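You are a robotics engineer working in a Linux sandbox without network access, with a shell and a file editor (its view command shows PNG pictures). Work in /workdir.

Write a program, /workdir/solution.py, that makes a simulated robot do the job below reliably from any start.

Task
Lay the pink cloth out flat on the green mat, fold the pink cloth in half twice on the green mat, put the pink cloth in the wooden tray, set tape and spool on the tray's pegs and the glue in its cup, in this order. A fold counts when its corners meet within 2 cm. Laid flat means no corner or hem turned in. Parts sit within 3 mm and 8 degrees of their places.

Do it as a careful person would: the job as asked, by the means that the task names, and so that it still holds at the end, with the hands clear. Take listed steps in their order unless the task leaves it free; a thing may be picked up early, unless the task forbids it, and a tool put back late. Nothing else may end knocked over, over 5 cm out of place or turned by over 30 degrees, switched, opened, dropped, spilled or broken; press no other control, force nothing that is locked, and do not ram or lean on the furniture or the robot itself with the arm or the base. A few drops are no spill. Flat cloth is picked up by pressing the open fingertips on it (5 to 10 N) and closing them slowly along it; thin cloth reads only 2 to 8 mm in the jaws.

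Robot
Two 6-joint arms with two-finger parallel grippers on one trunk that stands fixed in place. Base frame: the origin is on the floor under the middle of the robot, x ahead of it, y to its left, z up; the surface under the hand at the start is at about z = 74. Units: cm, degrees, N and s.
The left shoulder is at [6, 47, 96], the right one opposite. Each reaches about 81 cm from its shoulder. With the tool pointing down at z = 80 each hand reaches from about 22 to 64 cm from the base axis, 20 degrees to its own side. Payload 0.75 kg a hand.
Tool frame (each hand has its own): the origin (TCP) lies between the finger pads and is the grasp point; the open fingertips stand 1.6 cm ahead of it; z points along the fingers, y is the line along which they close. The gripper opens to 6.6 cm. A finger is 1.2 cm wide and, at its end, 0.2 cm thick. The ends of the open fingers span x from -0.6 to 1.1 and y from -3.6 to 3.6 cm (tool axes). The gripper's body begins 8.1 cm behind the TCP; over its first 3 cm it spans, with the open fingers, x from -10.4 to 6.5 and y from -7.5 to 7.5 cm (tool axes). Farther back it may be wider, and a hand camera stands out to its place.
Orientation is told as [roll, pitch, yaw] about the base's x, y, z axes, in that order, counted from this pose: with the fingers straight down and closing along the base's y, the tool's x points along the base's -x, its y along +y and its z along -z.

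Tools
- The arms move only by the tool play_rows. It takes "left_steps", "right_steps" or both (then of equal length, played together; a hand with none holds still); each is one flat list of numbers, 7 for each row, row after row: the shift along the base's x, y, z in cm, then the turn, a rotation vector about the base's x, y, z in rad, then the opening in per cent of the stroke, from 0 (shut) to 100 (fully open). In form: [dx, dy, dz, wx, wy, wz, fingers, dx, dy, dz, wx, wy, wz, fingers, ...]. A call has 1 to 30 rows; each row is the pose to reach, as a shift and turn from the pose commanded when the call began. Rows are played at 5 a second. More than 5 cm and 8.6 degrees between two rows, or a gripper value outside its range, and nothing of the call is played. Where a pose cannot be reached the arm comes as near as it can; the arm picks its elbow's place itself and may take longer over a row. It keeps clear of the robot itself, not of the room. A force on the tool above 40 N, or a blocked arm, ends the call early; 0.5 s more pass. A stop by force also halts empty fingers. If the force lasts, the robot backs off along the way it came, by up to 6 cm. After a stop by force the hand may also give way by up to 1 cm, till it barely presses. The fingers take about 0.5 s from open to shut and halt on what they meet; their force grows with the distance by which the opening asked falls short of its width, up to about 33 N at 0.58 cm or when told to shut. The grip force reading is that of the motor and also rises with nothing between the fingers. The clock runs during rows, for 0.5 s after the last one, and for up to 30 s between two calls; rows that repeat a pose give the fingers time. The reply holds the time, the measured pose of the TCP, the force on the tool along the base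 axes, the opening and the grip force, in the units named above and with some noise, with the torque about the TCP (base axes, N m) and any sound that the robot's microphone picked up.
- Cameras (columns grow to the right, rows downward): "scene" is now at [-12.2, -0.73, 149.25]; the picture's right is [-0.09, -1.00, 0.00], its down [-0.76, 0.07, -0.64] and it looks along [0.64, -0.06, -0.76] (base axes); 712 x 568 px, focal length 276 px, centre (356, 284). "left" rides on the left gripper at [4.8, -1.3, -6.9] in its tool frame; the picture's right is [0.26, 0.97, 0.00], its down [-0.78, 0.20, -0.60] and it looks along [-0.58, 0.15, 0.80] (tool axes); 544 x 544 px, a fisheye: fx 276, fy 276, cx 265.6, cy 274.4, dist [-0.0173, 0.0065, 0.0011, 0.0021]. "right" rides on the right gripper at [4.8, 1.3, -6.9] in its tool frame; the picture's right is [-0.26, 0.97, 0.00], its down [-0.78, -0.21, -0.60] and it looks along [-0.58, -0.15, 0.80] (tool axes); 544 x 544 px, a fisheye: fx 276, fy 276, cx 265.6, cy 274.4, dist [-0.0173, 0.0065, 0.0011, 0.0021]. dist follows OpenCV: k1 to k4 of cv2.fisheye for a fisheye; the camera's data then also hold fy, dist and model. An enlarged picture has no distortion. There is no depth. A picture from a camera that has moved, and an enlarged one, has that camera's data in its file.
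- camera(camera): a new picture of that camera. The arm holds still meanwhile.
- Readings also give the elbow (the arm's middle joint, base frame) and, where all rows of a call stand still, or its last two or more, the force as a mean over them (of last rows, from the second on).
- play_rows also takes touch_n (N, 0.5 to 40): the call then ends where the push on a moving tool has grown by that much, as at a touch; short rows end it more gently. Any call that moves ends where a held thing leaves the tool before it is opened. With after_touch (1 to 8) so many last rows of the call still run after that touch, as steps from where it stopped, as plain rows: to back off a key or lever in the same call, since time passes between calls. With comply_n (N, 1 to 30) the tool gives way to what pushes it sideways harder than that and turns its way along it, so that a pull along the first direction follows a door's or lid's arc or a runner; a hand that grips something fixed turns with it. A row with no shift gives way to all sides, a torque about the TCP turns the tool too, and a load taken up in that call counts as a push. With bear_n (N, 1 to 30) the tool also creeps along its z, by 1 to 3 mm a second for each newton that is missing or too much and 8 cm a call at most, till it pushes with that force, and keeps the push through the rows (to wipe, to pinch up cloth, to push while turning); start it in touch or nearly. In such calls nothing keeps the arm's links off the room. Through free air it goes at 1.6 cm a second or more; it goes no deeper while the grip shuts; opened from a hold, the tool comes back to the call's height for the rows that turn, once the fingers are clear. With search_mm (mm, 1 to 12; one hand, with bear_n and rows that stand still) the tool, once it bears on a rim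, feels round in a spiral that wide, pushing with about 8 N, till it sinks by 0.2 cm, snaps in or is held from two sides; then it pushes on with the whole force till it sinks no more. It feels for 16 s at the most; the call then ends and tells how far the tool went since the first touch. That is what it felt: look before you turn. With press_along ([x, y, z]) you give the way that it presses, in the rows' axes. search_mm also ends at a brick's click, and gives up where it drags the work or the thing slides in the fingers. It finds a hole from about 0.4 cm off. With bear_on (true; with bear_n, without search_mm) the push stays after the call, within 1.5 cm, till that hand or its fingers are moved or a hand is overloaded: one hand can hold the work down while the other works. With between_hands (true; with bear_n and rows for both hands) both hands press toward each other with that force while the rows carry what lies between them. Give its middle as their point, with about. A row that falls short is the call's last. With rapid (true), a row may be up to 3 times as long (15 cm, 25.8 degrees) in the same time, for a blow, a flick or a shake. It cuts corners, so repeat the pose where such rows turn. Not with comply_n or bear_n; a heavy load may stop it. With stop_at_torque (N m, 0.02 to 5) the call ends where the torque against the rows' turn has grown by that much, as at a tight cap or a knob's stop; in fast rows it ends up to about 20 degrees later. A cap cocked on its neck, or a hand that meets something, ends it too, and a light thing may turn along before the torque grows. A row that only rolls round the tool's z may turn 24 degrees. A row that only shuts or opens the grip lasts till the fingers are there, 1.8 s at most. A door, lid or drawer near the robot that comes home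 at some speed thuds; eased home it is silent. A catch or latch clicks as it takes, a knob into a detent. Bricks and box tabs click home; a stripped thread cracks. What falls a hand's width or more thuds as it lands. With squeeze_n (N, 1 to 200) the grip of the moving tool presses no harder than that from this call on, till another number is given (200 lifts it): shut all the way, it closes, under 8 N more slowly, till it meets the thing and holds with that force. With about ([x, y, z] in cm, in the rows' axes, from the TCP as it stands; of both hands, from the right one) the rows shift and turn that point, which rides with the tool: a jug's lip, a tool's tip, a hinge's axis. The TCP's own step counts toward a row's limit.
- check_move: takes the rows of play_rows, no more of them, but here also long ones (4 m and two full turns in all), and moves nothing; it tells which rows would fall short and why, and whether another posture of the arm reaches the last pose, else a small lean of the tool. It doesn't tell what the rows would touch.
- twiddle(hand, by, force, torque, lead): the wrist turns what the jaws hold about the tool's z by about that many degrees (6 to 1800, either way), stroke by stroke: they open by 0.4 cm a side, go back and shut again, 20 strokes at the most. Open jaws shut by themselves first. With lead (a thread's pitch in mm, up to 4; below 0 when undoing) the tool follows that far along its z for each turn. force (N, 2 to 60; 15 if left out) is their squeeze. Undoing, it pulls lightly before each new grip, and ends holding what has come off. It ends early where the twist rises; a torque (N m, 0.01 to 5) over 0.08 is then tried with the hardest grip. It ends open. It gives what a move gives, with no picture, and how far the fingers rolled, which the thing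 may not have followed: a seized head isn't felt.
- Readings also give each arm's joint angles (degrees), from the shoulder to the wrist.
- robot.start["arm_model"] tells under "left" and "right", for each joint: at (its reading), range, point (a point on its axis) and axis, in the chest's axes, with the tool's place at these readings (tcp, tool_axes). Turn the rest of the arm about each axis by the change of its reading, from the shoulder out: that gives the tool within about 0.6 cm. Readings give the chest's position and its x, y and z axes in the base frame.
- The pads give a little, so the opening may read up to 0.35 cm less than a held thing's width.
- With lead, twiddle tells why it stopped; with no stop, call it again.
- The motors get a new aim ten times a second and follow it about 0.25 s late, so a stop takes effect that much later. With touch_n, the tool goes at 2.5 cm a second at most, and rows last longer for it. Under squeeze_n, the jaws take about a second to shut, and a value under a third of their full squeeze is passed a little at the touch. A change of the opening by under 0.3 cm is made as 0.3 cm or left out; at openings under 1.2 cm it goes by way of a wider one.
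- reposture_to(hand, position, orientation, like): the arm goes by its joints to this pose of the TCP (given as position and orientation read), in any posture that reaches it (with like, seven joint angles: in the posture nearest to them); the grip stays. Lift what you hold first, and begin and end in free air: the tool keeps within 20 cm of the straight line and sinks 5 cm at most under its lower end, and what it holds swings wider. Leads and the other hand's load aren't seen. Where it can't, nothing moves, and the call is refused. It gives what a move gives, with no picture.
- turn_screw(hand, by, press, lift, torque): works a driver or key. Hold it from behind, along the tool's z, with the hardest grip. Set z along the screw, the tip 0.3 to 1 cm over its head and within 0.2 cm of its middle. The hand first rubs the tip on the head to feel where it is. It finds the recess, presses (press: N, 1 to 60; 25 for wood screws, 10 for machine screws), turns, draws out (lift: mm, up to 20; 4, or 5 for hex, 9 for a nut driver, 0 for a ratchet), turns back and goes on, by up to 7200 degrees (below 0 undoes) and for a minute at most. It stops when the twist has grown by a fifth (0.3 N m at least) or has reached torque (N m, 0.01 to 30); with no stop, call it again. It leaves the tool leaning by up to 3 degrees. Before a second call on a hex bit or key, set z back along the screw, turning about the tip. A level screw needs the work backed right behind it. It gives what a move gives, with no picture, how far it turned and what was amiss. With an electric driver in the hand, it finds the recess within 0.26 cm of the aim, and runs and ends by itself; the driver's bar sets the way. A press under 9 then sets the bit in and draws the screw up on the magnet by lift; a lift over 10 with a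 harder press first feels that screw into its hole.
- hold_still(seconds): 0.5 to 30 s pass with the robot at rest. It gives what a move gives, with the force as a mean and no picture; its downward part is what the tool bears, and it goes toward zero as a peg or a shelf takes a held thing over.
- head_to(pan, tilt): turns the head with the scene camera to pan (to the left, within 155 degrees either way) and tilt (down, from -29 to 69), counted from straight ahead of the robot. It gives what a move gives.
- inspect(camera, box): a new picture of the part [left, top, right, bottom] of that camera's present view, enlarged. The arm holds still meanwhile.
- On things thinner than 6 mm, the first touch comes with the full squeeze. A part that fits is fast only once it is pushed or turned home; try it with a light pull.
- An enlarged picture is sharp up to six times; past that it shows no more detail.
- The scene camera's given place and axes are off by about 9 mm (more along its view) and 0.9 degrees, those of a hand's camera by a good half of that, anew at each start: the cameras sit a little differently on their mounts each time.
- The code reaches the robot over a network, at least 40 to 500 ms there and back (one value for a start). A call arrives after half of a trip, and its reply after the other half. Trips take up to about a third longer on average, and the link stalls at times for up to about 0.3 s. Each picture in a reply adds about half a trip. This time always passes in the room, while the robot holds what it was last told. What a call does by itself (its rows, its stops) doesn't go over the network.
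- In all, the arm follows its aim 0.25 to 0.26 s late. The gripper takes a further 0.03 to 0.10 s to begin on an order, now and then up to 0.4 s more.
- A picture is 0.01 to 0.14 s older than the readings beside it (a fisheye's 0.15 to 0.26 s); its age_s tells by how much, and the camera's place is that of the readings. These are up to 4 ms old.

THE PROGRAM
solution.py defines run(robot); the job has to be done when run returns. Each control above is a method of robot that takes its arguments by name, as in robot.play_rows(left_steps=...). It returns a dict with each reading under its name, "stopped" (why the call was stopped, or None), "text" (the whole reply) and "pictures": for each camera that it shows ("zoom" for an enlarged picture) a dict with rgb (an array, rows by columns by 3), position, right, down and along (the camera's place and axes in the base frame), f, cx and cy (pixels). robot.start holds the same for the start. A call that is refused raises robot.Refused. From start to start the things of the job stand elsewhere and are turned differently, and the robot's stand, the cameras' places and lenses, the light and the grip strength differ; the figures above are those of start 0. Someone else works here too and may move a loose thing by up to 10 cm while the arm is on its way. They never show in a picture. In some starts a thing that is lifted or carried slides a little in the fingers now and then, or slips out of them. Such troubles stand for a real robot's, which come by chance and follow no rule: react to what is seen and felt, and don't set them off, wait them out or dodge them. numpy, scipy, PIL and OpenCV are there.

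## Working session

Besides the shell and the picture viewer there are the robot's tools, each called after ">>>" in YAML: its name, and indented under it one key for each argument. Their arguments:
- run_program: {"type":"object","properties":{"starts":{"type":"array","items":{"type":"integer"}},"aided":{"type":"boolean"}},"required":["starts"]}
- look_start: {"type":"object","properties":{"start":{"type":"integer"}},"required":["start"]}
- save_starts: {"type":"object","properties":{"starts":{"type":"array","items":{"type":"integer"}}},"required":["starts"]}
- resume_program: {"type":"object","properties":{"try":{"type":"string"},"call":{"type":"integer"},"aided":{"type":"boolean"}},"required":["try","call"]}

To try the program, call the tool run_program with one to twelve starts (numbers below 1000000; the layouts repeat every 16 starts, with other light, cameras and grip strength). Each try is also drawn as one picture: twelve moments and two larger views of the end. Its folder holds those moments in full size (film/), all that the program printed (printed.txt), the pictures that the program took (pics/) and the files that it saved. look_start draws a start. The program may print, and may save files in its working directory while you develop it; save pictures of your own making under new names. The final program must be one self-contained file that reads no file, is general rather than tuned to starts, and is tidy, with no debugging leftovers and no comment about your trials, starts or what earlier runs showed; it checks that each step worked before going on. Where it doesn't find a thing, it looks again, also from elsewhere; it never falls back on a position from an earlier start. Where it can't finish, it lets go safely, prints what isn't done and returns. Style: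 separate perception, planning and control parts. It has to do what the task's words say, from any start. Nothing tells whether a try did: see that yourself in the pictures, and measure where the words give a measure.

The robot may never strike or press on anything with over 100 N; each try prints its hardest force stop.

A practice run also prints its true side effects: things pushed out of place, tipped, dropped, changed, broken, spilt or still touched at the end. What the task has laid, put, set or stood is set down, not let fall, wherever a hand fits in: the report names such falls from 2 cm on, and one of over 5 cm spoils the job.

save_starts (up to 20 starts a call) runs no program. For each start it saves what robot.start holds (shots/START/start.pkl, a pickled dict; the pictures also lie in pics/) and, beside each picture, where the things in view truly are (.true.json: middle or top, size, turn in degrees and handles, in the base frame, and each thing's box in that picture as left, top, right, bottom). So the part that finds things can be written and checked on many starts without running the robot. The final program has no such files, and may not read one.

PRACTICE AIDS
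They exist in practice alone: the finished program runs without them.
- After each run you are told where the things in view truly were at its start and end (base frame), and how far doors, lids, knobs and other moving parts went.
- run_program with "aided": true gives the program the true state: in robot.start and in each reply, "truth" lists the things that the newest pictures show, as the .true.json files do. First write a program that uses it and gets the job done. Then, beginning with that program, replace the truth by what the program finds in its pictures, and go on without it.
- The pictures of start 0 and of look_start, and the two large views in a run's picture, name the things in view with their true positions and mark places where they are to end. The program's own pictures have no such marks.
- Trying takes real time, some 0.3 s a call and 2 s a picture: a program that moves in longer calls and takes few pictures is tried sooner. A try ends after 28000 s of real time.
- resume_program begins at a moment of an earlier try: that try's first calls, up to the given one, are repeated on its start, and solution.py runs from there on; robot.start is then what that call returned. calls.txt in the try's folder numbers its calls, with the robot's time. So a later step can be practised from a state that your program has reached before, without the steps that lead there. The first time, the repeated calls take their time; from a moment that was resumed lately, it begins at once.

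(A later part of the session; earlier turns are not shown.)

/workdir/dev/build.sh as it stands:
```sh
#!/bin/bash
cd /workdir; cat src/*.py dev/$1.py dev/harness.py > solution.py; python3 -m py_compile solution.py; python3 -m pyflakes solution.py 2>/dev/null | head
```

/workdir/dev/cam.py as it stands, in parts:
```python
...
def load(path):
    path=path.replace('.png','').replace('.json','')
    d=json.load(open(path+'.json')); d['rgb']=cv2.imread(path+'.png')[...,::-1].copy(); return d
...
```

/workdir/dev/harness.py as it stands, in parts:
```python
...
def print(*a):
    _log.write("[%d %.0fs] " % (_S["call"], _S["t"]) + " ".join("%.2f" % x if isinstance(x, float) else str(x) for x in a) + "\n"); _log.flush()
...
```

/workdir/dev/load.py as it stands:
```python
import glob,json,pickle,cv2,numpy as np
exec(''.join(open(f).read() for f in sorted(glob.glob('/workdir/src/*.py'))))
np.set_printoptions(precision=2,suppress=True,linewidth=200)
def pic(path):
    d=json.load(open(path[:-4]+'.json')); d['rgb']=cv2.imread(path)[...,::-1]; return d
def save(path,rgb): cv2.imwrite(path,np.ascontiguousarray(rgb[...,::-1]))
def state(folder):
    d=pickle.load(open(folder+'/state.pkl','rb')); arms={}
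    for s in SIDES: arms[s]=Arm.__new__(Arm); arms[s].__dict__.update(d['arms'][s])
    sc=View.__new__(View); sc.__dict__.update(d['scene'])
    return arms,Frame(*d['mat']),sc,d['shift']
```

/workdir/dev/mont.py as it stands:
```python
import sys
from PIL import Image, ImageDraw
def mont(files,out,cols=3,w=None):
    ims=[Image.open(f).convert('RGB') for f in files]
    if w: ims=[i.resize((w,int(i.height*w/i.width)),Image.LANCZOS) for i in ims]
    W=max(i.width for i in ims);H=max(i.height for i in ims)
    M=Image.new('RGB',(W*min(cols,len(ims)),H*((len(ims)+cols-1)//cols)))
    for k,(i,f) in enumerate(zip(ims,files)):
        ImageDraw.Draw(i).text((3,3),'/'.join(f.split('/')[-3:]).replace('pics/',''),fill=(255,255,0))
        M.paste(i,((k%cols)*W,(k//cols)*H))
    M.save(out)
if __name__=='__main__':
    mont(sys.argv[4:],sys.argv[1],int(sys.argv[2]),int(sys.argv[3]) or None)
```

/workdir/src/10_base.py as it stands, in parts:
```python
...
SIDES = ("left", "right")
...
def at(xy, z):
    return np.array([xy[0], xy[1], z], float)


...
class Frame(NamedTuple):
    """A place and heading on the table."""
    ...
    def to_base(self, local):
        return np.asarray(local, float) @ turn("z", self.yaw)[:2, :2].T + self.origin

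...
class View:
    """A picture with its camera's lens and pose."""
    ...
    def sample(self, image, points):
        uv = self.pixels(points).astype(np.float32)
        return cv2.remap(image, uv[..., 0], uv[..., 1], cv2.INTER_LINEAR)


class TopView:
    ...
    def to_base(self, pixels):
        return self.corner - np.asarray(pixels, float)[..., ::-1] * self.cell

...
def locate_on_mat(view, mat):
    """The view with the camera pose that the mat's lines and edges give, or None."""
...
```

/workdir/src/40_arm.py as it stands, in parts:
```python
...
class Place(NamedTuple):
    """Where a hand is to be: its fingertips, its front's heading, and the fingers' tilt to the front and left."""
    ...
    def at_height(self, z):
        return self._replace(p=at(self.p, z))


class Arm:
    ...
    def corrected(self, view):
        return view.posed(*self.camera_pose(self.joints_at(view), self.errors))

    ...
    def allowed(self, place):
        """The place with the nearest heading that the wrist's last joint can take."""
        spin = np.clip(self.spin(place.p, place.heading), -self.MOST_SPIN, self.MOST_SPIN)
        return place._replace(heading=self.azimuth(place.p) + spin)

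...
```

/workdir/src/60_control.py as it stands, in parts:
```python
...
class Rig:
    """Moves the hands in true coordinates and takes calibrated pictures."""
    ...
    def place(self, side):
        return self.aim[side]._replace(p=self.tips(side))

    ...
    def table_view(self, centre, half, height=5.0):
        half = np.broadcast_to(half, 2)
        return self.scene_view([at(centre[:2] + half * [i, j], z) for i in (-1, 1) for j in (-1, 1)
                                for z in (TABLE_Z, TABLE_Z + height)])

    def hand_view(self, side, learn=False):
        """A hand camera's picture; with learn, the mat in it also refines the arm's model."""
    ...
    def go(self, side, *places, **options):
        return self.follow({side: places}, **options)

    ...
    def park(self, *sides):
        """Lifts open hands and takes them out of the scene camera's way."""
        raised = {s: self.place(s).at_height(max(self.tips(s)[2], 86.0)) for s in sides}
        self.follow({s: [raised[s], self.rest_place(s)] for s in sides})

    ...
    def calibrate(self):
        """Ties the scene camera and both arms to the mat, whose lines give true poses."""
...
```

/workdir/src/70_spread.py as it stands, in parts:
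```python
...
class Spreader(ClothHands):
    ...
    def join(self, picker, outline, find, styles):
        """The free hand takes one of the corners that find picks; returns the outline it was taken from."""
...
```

View /tmp/m.png

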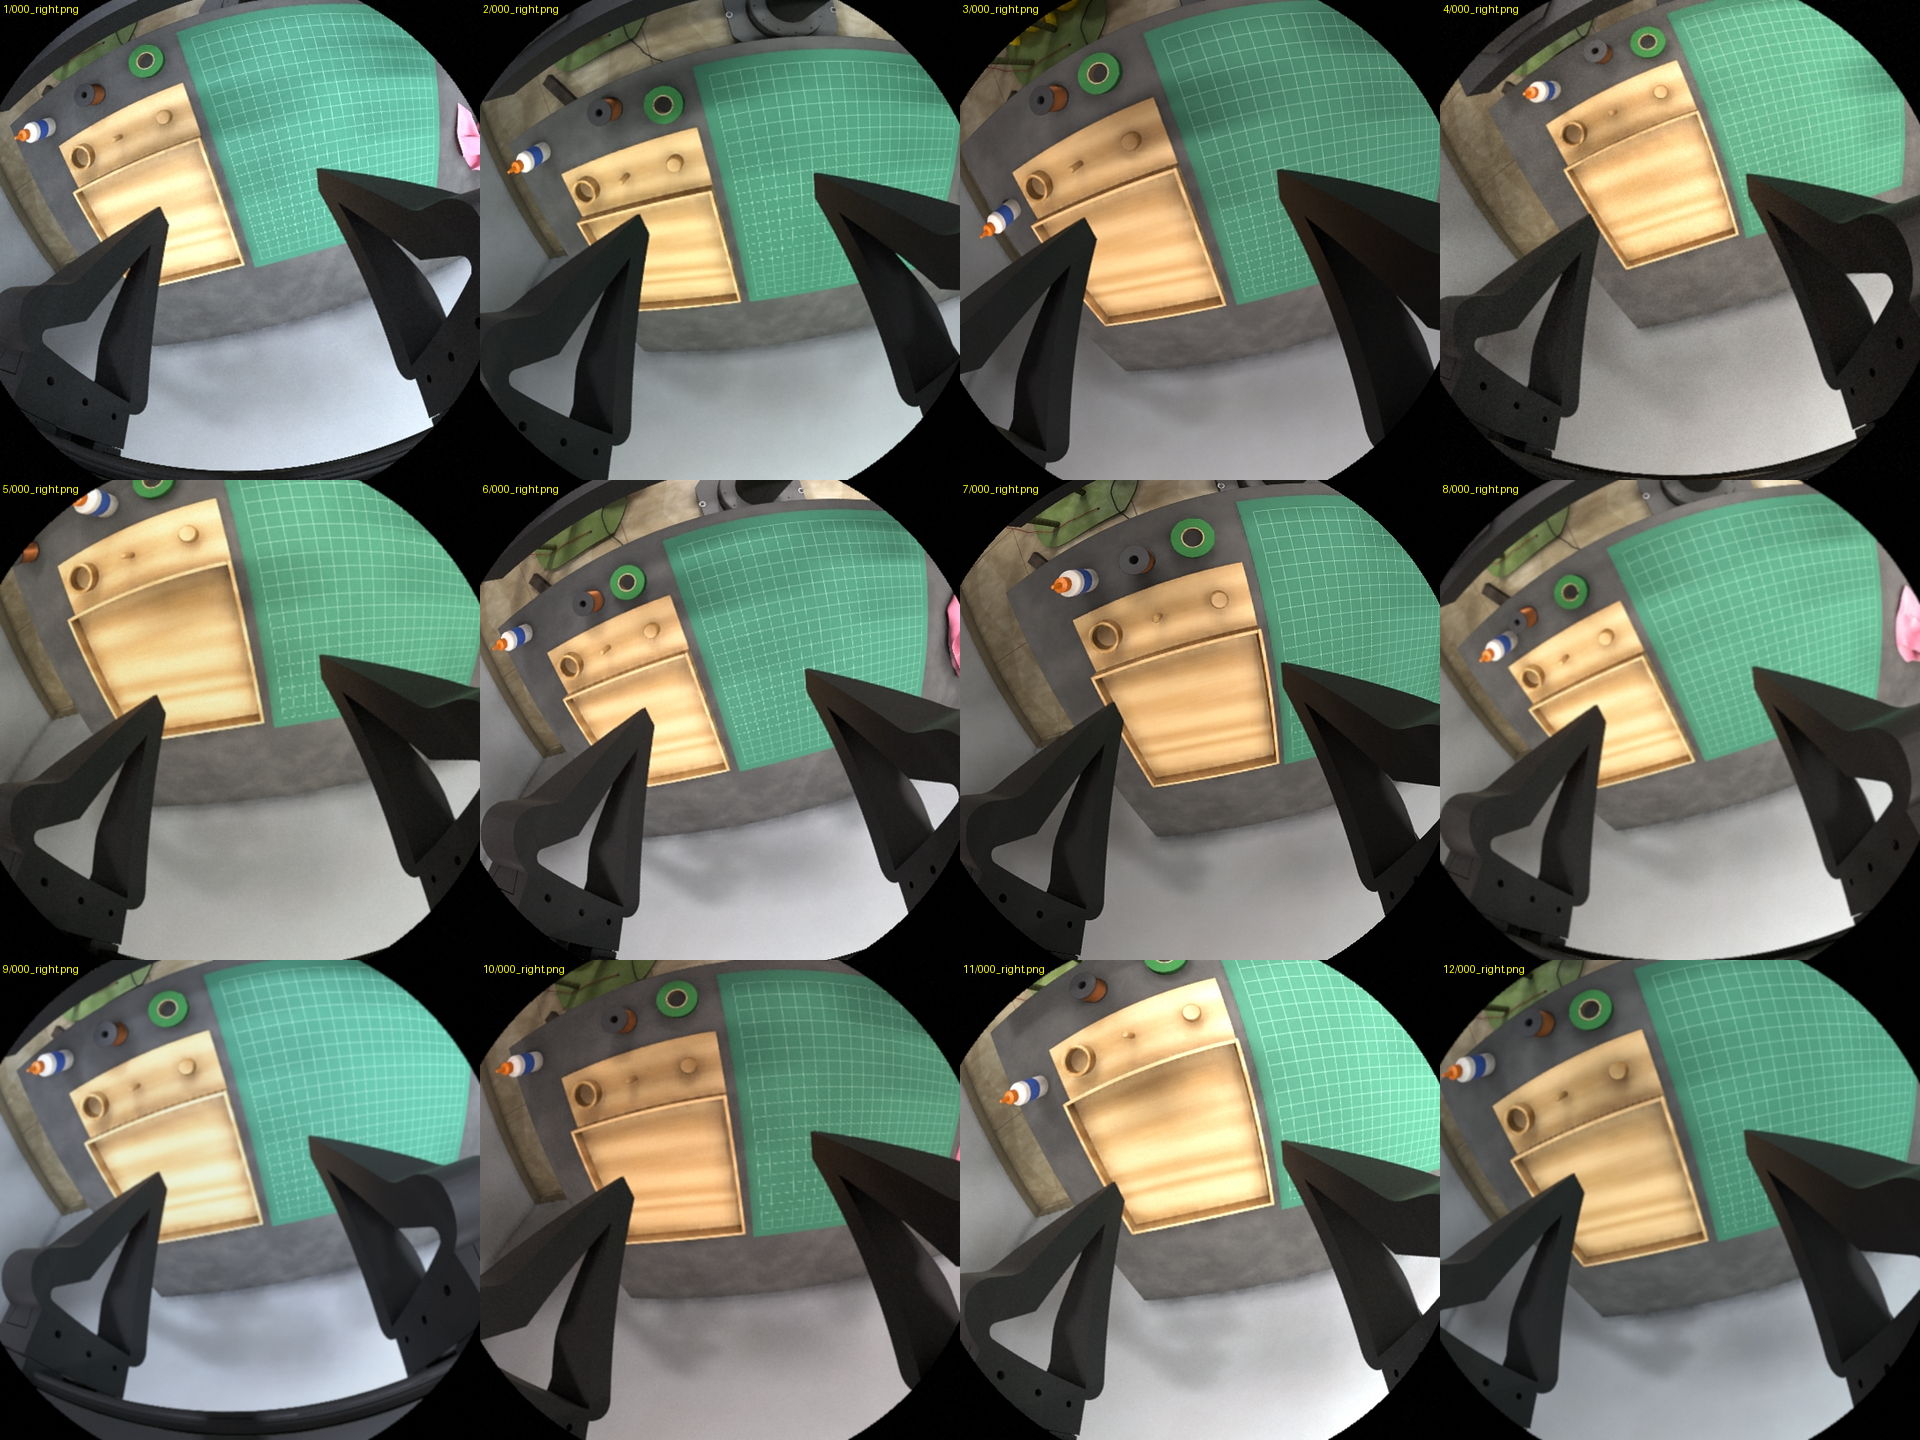

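```bash
cd /workdir; python3 - <<'E'
import json
for s in range(16):
    d=json.load(open(f'shots/{s}/pics/000_scene.true.json'))
    print(s,' | '.join(t['name'].split()[-2][:5]+' '+str(t.get('centre',t.get('top'))[:2]) for t in d['things'] if 'cloth' not in t['name']))
E
cat > dev/p1.py <<'E'

def run(robot):
    rig = Rig(robot); rig.calibrate(); rig.park(*SIDES); s = "right"
    T = rig.mat.to_base([7, -37])
    rig.table_view(T + [-10, -3], (24, 24), 10.0)
    rig.table_view(T + [-17, 0], (6, 14), 4.0)
    P = T + [-17, 0]
    for d, z, h in (((-1, 8), 83, 90), ((-3, 8), 80, 180 - 40), ((3, 8), 80, 0), ((2, 0), 80.5, 0), ((0, 0), 82, 90), ((0, -8), 82, 90), ((2, -8), 81, 0), ((-8, 0), 90, 90), ((0, 3), 90, 0)):
        pl = rig.arms[s].allowed(Place(at(P + d, z), h))
        rig.go(s, rig.place(s).at_height(90), pl.at_height(90), pl, settle=2)
        v = rig.hand_view(s, learn=True); print(pl, len(rig.arms[s].sightings), v.p)
    rig.park(s)
E
dev/build.sh p1
```

```text
0 green [49.0, -10.0] | woode [56.0, -47.0] | tape [29.1, -37.7] | wire [29.8, -47.5] | glue [42.5, -64.5] | woode [51.5, -47.0]
1 green [44.0, -5.0] | woode [51.0, -42.0] | tape [24.0, -33.5] | wire [24.8, -43.6] | glue [25.1, -55.1] | woode [46.5, -42.0]
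2 green [49.0, -10.0] | woode [56.0, -47.0] | tape [30.1, -37.9] | wire [27.9, -45.9] | glue [29.2, -61.4] | woode [51.5, -47.0]
3 green [49.0, -10.0] | woode [56.0, -47.0] | tape [28.9, -39.4] | wire [28.7, -46.6] | glue [39.8, -63.7] | woode [51.5, -47.0]
4 green [44.0, -5.0] | woode [51.0, -42.0] | tape [25.0, -32.5] | wire [23.3, -39.9] | glue [24.5, -50.5] | woode [46.5, -42.0]
5 green [44.0, -5.0] | woode [51.0, -42.0] | tape [24.4, -36.3] | wire [24.1, -59.1] | glue [24.8, -43.7] | woode [46.5, -42.0]
6 green [49.0, -10.0] | woode [56.0, -47.0] | tape [30.2, -39.7] | wire [30.4, -46.4] | glue [28.7, -62.5] | woode [51.5, -47.0]
7 green [49.0, -10.0] | woode [56.0, -47.0] | tape [29.9, -39.7] | wire [30.6, -46.9] | glue [30.0, -54.9] | woode [51.5, -47.0]
8 green [49.0, -10.0] | woode [56.0, -47.0] | tape [29.6, -40.5] | wire [29.0, -49.8] | glue [30.4, -55.7] | woode [51.5, -47.0]
9 green [44.0, -5.0] | woode [51.0, -42.0] | tape [24.6, -33.8] | wire [24.6, -42.4] | glue [23.8, -52.7] | woode [46.5, -42.0]
10 green [49.0, -10.0] | woode [56.0, -47.0] | tape [28.9, -38.6] | wire [29.8, -46.6] | glue [29.4, -64.0] | woode [51.5, -47.0]
11 green [44.0, -5.0] | woode [51.0, -42.0] | tape [24.5, -34.2] | wire [24.7, -44.7] | glue [33.7, -58.9] | woode [46.5, -42.0]
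12 green [49.0, -10.0] | woode [56.0, -47.0] | tape [29.6, -39.4] | wire [27.9, -46.4] | glue [28.0, -57.4] | woode [51.5, -47.0]
13 green [44.0, -5.0] | woode [51.0, -42.0] | tape [23.8, -33.1] | wire [25.6, -44.1] | glue [26.5, -59.4] | woode [46.5, -42.0]
14 green [49.0, -10.0] | woode [56.0, -47.0] | tape [29.3, -39.3] | wire [29.3, -46.8] | glue [29.6, -58.2] | woode [51.5, -47.0]
15 green [44.0, -5.0] | woode [51.0, -42.0] | tape [24.9, -32.8] | wire [25.3, -39.8] | glue [25.2, -52.0] | woode [46.5, -42.0]
```

>>> run_program:
  starts: [0,1,3,9]
  aided: true

```text
start 0: the program ran to its end; ended at 75 s after 37 calls; force stops 0; side effects: none; picture: runs/042_start0/film.png
truly, at the start (base frame, cm): pink cloth middle [48.3, 33.6, 76.1], its own corners [[37.5, 38.9, 75.9], [41.9, 29.7, 75.0], [42.6, 21.3, 76.7], [56.2, 37.4, 74.1]], 23% lying open; green mat top [49.0, -10.0, 74.2], turned -90.0 degrees; wooden tray top [56.0, -47.0, 74.5], turned -90.0 degrees; narrow green tape roll middle [29.1, -37.7, 74.8], turned 178.0 degrees; copper wire spool middle [29.8, -47.5, 76.0], turned -67.0 degrees; small white glue bottle middle [42.5, -64.5, 78.7], turned -23.0 degrees; wooden tray middle [51.5, -47.0, 75.7], turned -90.0 degrees
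truly, at the end (base frame, cm): pink cloth middle [48.3, 33.6, 76.1], its own corners [[37.5, 38.9, 75.9], [41.9, 29.7, 75.0], [42.6, 21.3, 76.7], [56.2, 37.4, 74.1]], 23% lying open; green mat top [49.0, -10.0, 74.2], turned -90.0 degrees; wooden tray top [56.0, -47.0, 74.5], turned -90.0 degrees; narrow green tape roll middle [29.1, -37.7, 74.8], turned 178.0 degrees; copper wire spool middle [29.8, -47.5, 76.0], turned -67.0 degrees; small white glue bottle middle [42.5, -64.5, 78.7], turned -23.0 degrees; wooden tray middle [51.5, -47.0, 75.7], turned -90.0 degrees

start 1: the program ran to its end; ended at 65 s after 37 calls; force stops 0; side effects: none; picture: runs/042_start1/film.png
truly, at the start (base frame, cm): pink cloth middle [45.9, 35.7, 76.7], its own corners [[35.0, 41.4, 74.1], [40.2, 32.4, 77.1], [40.0, 25.0, 74.1], [53.9, 41.6, 74.1]], 23% lying open; green mat top [44.0, -5.0, 74.2], turned -90.0 degrees; wooden tray top [51.0, -42.0, 74.5], turned -90.0 degrees; narrow green tape roll middle [24.0, -33.5, 74.8], turned -177.0 degrees; copper wire spool middle [24.8, -43.6, 76.0], turned -179.0 degrees; small white glue bottle middle [25.1, -55.1, 78.7], turned 149.0 degrees; wooden tray middle [46.5, -42.0, 75.7], turned -90.0 degrees
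truly, at the end (base frame, cm): pink cloth middle [45.9, 35.7, 76.7], its own corners [[35.0, 41.4, 74.1], [40.2, 32.4, 77.1], [40.0, 25.0, 74.1], [53.9, 41.6, 74.1]], 23% lying open; green mat top [44.0, -5.0, 74.2], turned -90.0 degrees; wooden tray top [51.0, -42.0, 74.5], turned -90.0 degrees; narrow green tape roll middle [24.0, -33.5, 74.8], turned -177.0 degrees; copper wire spool middle [24.8, -43.6, 76.0], turned -179.0 degrees; small white glue bottle middle [25.1, -55.1, 78.7], turned 149.0 degrees; wooden tray middle [46.5, -42.0, 75.7], turned -90.0 degrees

start 3: the program ran to its end; ended at 73 s after 37 calls; force stops 0; side effects: none; picture: runs/042_start3/film.png
truly, at the start (base frame, cm): pink cloth middle [55.5, 30.5, 76.4], its own corners [[46.3, 37.8, 74.1], [49.5, 27.9, 76.2], [46.9, 21.9, 74.4], [62.0, 33.1, 77.7]], 19% lying open; green mat top [49.0, -10.0, 74.2], turned -90.0 degrees; wooden tray top [56.0, -47.0, 74.5], turned -90.0 degrees; narrow green tape roll middle [28.9, -39.4, 74.8], turned -175.0 degrees; copper wire spool middle [28.7, -46.6, 76.0], turned 172.0 degrees; small white glue bottle middle [39.8, -63.7, 78.7], turned 152.0 degrees; wooden tray middle [51.5, -47.0, 75.7], turned -90.0 degrees
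truly, at the end (base frame, cm): pink cloth middle [55.5, 30.5, 76.4], its own corners [[46.3, 37.8, 74.1], [49.5, 27.9, 76.2], [46.9, 21.9, 74.4], [62.0, 33.1, 77.7]], 19% lying open; green mat top [49.0, -10.0, 74.2], turned -90.0 degrees; wooden tray top [56.0, -47.0, 74.5], turned -90.0 degrees; narrow green tape roll middle [28.9, -39.4, 74.8], turned -175.0 degrees; copper wire spool middle [28.7, -46.6, 76.0], turned 172.0 degrees; small white glue bottle middle [39.8, -63.7, 78.7], turned 152.0 degrees; wooden tray middle [51.5, -47.0, 75.7], turned -90.0 degrees

start 9: the program ran to its end; ended at 69 s after 37 calls; force stops 0; side effects: none; picture: runs/042_start9/film.png
truly, at the start (base frame, cm): pink cloth middle [45.2, 39.9, 76.3], its own corners [[34.0, 44.1, 74.2], [43.3, 36.9, 74.1], [43.8, 32.3, 77.2], [51.1, 48.9, 74.1]], 26% lying open; green mat top [44.0, -5.0, 74.2], turned -90.0 degrees; wooden tray top [51.0, -42.0, 74.5], turned -90.0 degrees; narrow green tape roll middle [24.6, -33.8, 74.8], turned -164.0 degrees; copper wire spool middle [24.6, -42.4, 76.0], turned 148.0 degrees; small white glue bottle middle [23.8, -52.7, 78.7], turned -32.0 degrees; wooden tray middle [46.5, -42.0, 75.7], turned -90.0 degrees
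truly, at the end (base frame, cm): pink cloth middle [45.2, 39.9, 76.3], its own corners [[34.0, 44.1, 74.2], [43.3, 36.9, 74.1], [43.8, 32.3, 77.2], [51.1, 48.9, 74.1]], 26% lying open; green mat top [44.0, -5.0, 74.2], turned -90.0 degrees; wooden tray top [51.0, -42.0, 74.5], turned -90.0 degrees; narrow green tape roll middle [24.6, -33.8, 74.8], turned -164.0 degrees; copper wire spool middle [24.6, -42.4, 76.0], turned 148.0 degrees; small white glue bottle middle [23.8, -52.7, 78.7], turned -32.0 degrees; wooden tray middle [46.5, -42.0, 75.7], turned -90.0 degrees
```

```bash
cd /workdir; cat runs/042_start*/log.txt | cut -c1-200; ls runs/042_start0/pics; python3 dev/mont.py /tmp/m.png 3 544 $(ls runs/042_start1/pics/*right.png | tail -9);  python3 dev/mont.py /tmp/m2.png 2 800 $(ls runs/042_start1/pics/*zoom*.png | tail -2) $(ls runs/042_start3/pics/*zoom*.png | tail -2)
```

```text
[15 21s] calibrated Frame(origin=array([47.6, -9.3]), yaw=0.0) [-1.4  0.7] [4, 4] {'left': 0.0, 'right': 0.0}
[20 32s] Place(p=array([ 36.6, -38.3,  83. ]), heading=np.float64(89.99999999999999), tilt=0.0, roll=0.0) 5 [ 35.9 -42.   91. ]
[22 37s] Place(p=array([ 34.6, -38.3,  80. ]), heading=np.float64(139.99999999999997), tilt=0.0, roll=0.0) 6 [ 36.8 -41.8  88.4]
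[24 44s] Place(p=array([ 40.6, -38.3,  80. ]), heading=np.float64(1.0658141036401503e-14), tilt=0.0, roll=0.0) 7 [ 37.1 -37.3  88.3]
[26 48s] Place(p=array([ 39.6, -46.3,  80.5]), heading=np.float64(9.547918011776346e-15), tilt=0.0, roll=0.0) 8 [ 36.  -45.3  89. ]
[28 53s] Place(p=array([ 37.6, -46.3,  82. ]), heading=np.float64(90.00000000000001), tilt=0.0, roll=0.0) 9 [ 36.7 -49.9  90.1]
[30 57s] Place(p=array([ 37.6, -54.3,  82. ]), heading=np.float64(90.00000000000003), tilt=0.0, roll=0.0) 9 [ 36.5 -58.4  90.2]
[32 63s] Place(p=array([ 39.6, -54.3,  81. ]), heading=np.float64(-7.105427357601002e-15), tilt=0.0, roll=0.0) 9 [ 36.  -52.7  89.1]
[34 68s] Place(p=array([ 29.6, -46.3,  90. ]), heading=np.float64(90.00000000000003), tilt=0.0, roll=0.0) 9 [ 29.1 -50.5  98.7]
[36 73s] Place(p=array([ 37.6, -43.3,  90. ]), heading=np.float64(2.6645352591003757e-15), tilt=0.0, roll=0.0) 10 [ 33.9 -42.3  98.2]
[37 75s] real time 52
[15 17s] calibrated Frame(origin=array([43.8, -4.3]), yaw=0.9877653891716136) [-0.2  0.7] [4, 4] {'left': 0.0, 'right': 0.0}
[20 27s] Place(p=array([ 33.4, -33.1,  83. ]), heading=np.float64(90.0), tilt=0.0, roll=0.0) 5 [ 32.5 -37.2  91.4]
[22 31s] Place(p=array([ 31.4, -33.1,  80. ]), heading=np.float64(140.0), tilt=0.0, roll=0.0) 6 [ 34.  -36.7  88.7]
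[24 37s] Place(p=array([ 37.4, -33.1,  80. ]), heading=np.float64(-7.105427357601002e-15), tilt=0.0, roll=0.0) 7 [ 33.2 -32.1  88.7]
[26 40s] Place(p=array([ 36.4, -41.1,  80.5]), heading=np.float64(-1.0658141036401503e-14), tilt=0.0, roll=0.0) 8 [ 32.4 -40.   89.3]
[28 46s] Place(p=array([ 34.4, -41.1,  82. ]), heading=np.float64(90.0), tilt=0.0, roll=0.0) 9 [ 33.6 -45.5  90.8]
[30 49s] Place(p=array([ 34.4, -49.1,  82. ]), heading=np.float64(89.99999999999999), tilt=0.0, roll=0.0) 9 [ 33.4 -53.6  90.7]
[32 54s] Place(p=array([ 36.4, -49.1,  81. ]), heading=np.float64(-1.1546319456101628e-14), tilt=0.0, roll=0.0) 9 [ 32.4 -47.9  89.7]
[34 58s] Place(p=array([ 26.4, -41.1,  90. ]), heading=np.float64(90.00000000000001), tilt=0.0, roll=0.0) 9 [ 25.6 -45.4  99. ]
[36 63s] Place(p=array([ 34.4, -38.1,  90. ]), heading=np.float64(1.4210854715202004e-14), tilt=0.0, roll=0.0) 10 [ 30.6 -37.3  98.4]
[37 65s] real time 46
[15 20s] calibrated Frame(origin=array([48.1, -9.2]), yaw=0.9391903324426778) [-0.9  0.8] [4, 4] {'left': 0.0, 'right': 0.0}
[20 31s] Place(p=array([ 37.7, -38.1,  83. ]), heading=np.float64(90.0), tilt=0.0, roll=0.0) 5 [ 35.5 -41.4  89.7]
[22 35s] Place(p=array([ 35.7, -38.1,  80. ]), heading=np.float64(140.0), tilt=0.0, roll=0.0) 6 [ 37.6 -41.6  86.8]
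[24 42s] Place(p=array([ 41.7, -38.1,  80. ]), heading=np.float64(-1.2434497875801753e-14), tilt=0.0, roll=0.0) 7 [ 38.  -36.7  86.9]
[26 46s] Place(p=array([ 40.7, -46.1,  80.5]), heading=np.float64(-6.661338147750939e-16), tilt=0.0, roll=0.0) 8 [ 37.2 -44.5  87.3]
[28 51s] Place(p=array([ 38.7, -46.1,  82. ]), heading=np.float64(90.00000000000003), tilt=0.0, roll=0.0) 9 [ 37.2 -49.1  88.6]
[30 55s] Place(p=array([ 38.7, -54.1,  82. ]), heading=np.float64(90.00000000000003), tilt=0.0, roll=0.0) 9 [ 36.8 -57.7  89.1]
[32 60s] Place(p=array([ 40.7, -54.1,  81. ]), heading=np.float64(-1.0658141036401503e-14), tilt=0.0, roll=0.0) 9 [ 37.3 -52.4  87.6]
[34 65s] Place(p=array([ 30.7, -46.1,  90. ]), heading=np.float64(90.0), tilt=0.0, roll=0.0) 9 [ 29.2 -49.8  97.2]
[36 70s] Place(p=array([ 38.7, -43.1,  90. ]), heading=np.float64(0.0), tilt=0.0, roll=0.0) 10 [ 35.5 -41.7  96.5]
[37 72s] real time 49
[15 18s] calibrated Frame(origin=array([43.3, -5. ]), yaw=0.2178517952434902) [-0.7 -0. ] [4, 4] {'left': 0.0, 'right': 0.0}
[20 28s] Place(p=array([ 32.5, -34. ,  83. ]), heading=np.float64(90.0), tilt=0.0, roll=0.0) 5 [ 30.9 -38.7  91.7]
[22 33s] Place(p=array([ 30.5, -34. ,  80. ]), heading=np.float64(140.0), tilt=0.0, roll=0.0) 6 [ 33.3 -38.2  89. ]
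[24 40s] Place(p=array([ 36.5, -34. ,  80. ]), heading=np.float64(0.0), tilt=0.0, roll=0.0) 7 [ 32.1 -32.7  88.8]
[26 43s] Place(p=array([ 35.5, -42. ,  80.5]), heading=np.float64(-5.329070518200751e-15), tilt=0.0, roll=0.0) 8 [ 30.9 -40.5  89.5]
[28 48s] Place(p=array([ 33.5, -42. ,  82. ]), heading=np.float64(89.99999999999997), tilt=0.0, roll=0.0) 9 [ 32.3 -46.8  90.9]
[30 52s] Place(p=array([ 33.5, -50. ,  82. ]), heading=np.float64(90.00000000000003), tilt=0.0, roll=0.0) 9 [ 32.2 -54.8  91. ]
[32 57s] Place(p=array([ 35.5, -50. ,  81. ]), heading=np.float64(-5.329070518200751e-15), tilt=0.0, roll=0.0) 9 [ 30.9 -48.5  89.8]
[34 62s] Place(p=array([ 25.5, -42. ,  90. ]), heading=np.float64(89.99999999999999), tilt=0.0, roll=0.0) 10 [ 24.5 -46.8  99.2]
[36 67s] Place(p=array([ 33.5, -39. ,  90. ]), heading=np.float64(-1.0658141036401503e-14), tilt=0.0, roll=0.0) 11 [ 29.2 -37.5  98.7]
[37 69s] real time 55
000_left.json
000_left.png
000_right.json
000_right.png
000_scene.json
000_scene.png
002_scene.json
002_scene.png
003_zoom.json
003_zoom.png
005_left.json
005_left.png
006_right.json
006_right.png
009_left.json
009_left.png
010_right.json
010_right.png
013_left.json
013_left.png
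014_right.json
014_right.png
016_left.json
016_left.png
017_right.json
017_right.png
020_zoom.json
020_zoom.png
022_zoom.json
022_zoom.png
025_right.json
025_right.png
027_right.json
027_right.png
030_right.json
030_right.png
032_right.json
032_right.png
035_right.json
035_right.png
037_right.json
037_right.png
040_right.json
040_right.png
043_right.json
043_right.png
045_right.json
045_right.png
```

View /tmp/m.png

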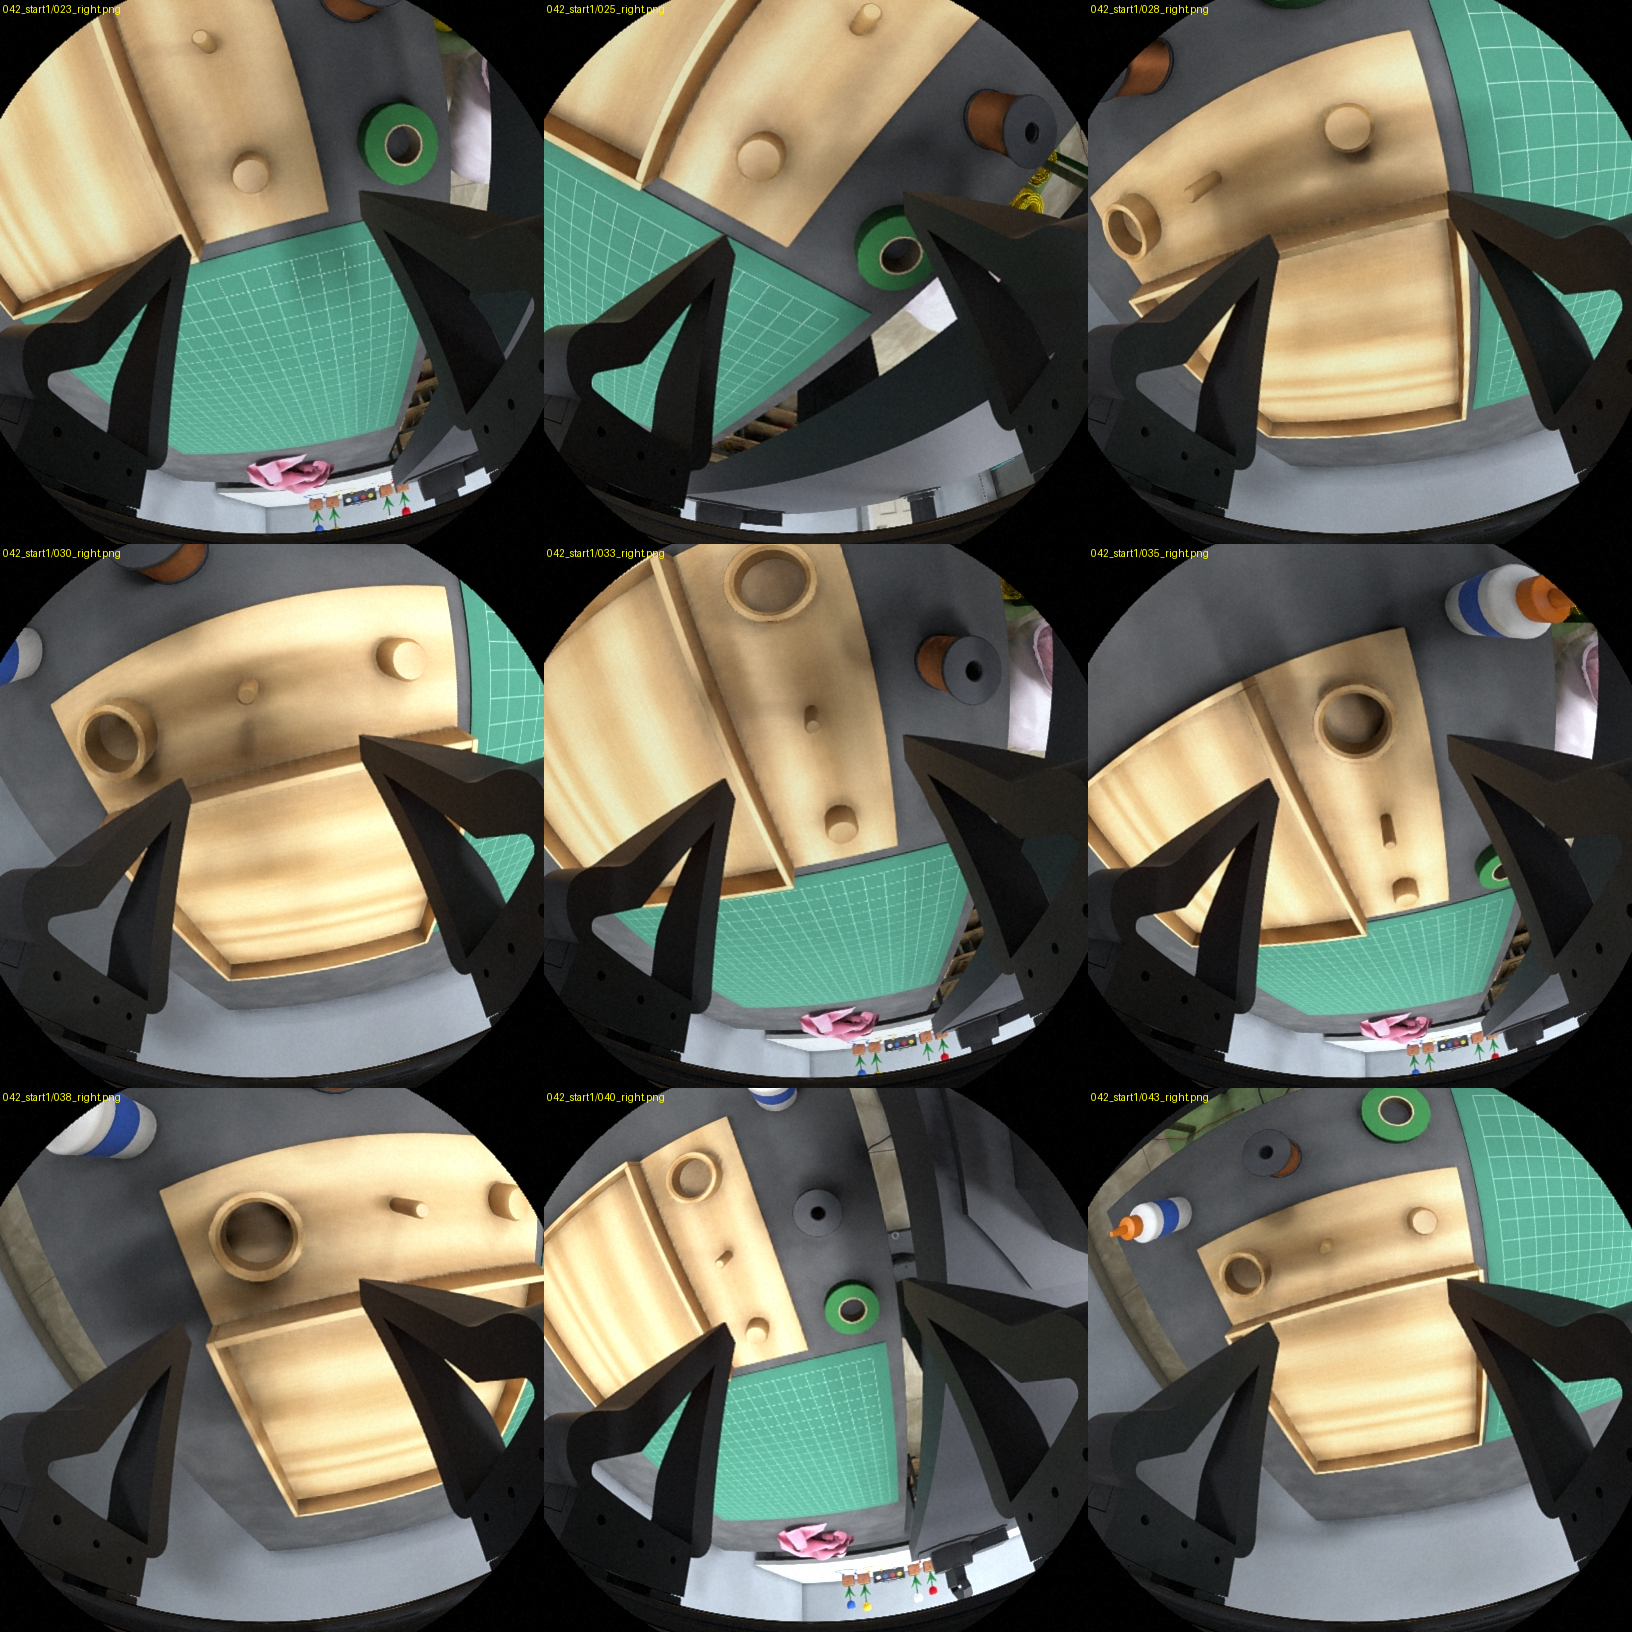

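View /tmp/m2.png

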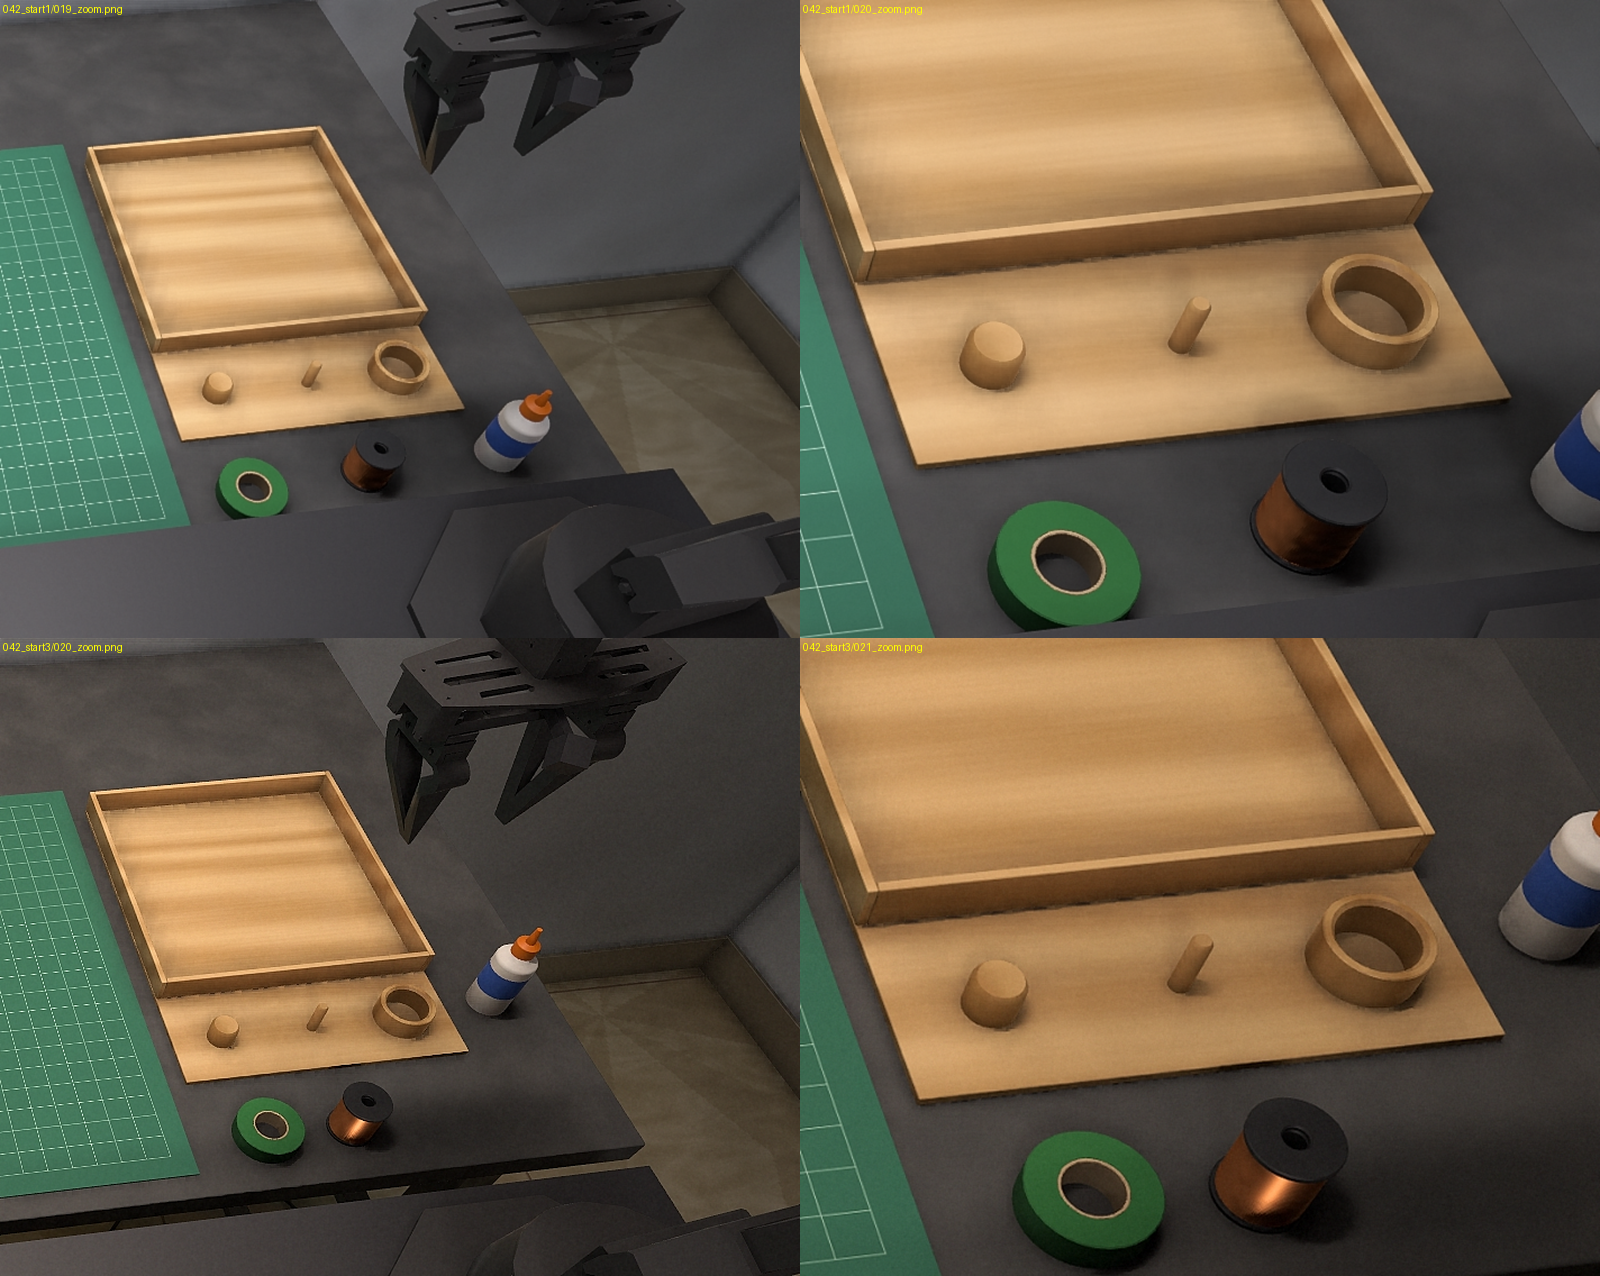

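```bash
cd /workdir; cat > dev/t1.py <<'E'
exec(open('/workdir/dev/load.py').read())
import sys
run=sys.argv[1]
arms,mat,sc,shift=state('runs/'+run)
fs=sorted(glob.glob(f'runs/{run}/pics/*right.png'))[-9:]
T=Frame(mat.to_base([7,-37]),mat.yaw)
def rect(v,c,z,hx=6,hy=14,cell=0.025):
    x,y=np.meshgrid(c[0]+hx-np.arange(int(2*hx/cell))*cell,c[1]+hy-np.arange(int(2*hy/cell))*cell,indexing='ij')
    P=np.dstack([T.to_base(np.dstack([x,y])),np.full_like(x,z)])
    return v.sample(v.rgb,P)
out=[]
for k in (0,3,4,6):
    v=arms['right'].corrected(View(pic(fs[k]))); l=locate_on_mat(v,mat)
    print(k,l and l.p-v.p)
    if l: v=l
    row=[]
    for z in map(float,sys.argv[2:]):
        im=rect(v,(-17,0),z,5.5,13.5,0.03).copy()
        P=lambda x,y:(int(round((13.5-y)/.03*16)),int(round((-11.5-x)/.03*16)))
        for y,r in ((8,1.0),(0,.4),(-8,1.9),(-8,2.3)): cv2.circle(im,P(-17,y),int(r/.03*16),(0,0,255),1,shift=4)
        cv2.rectangle(im,P(-21.5,12),P(-12.5,-12),(255,0,0),1,shift=4)
        row.append(im)
    out.append(np.hstack(row))
save('/tmp/m.png',np.vstack(out))
E
python3 dev/t1.py 042_start1 74.3 76.5
```

```text
0 [ 0.03  0.04 -0.02]
3 [ 0.01 -0.03 -0.03]
4 [ 0.04  0.14 -0.09]
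6 None
```

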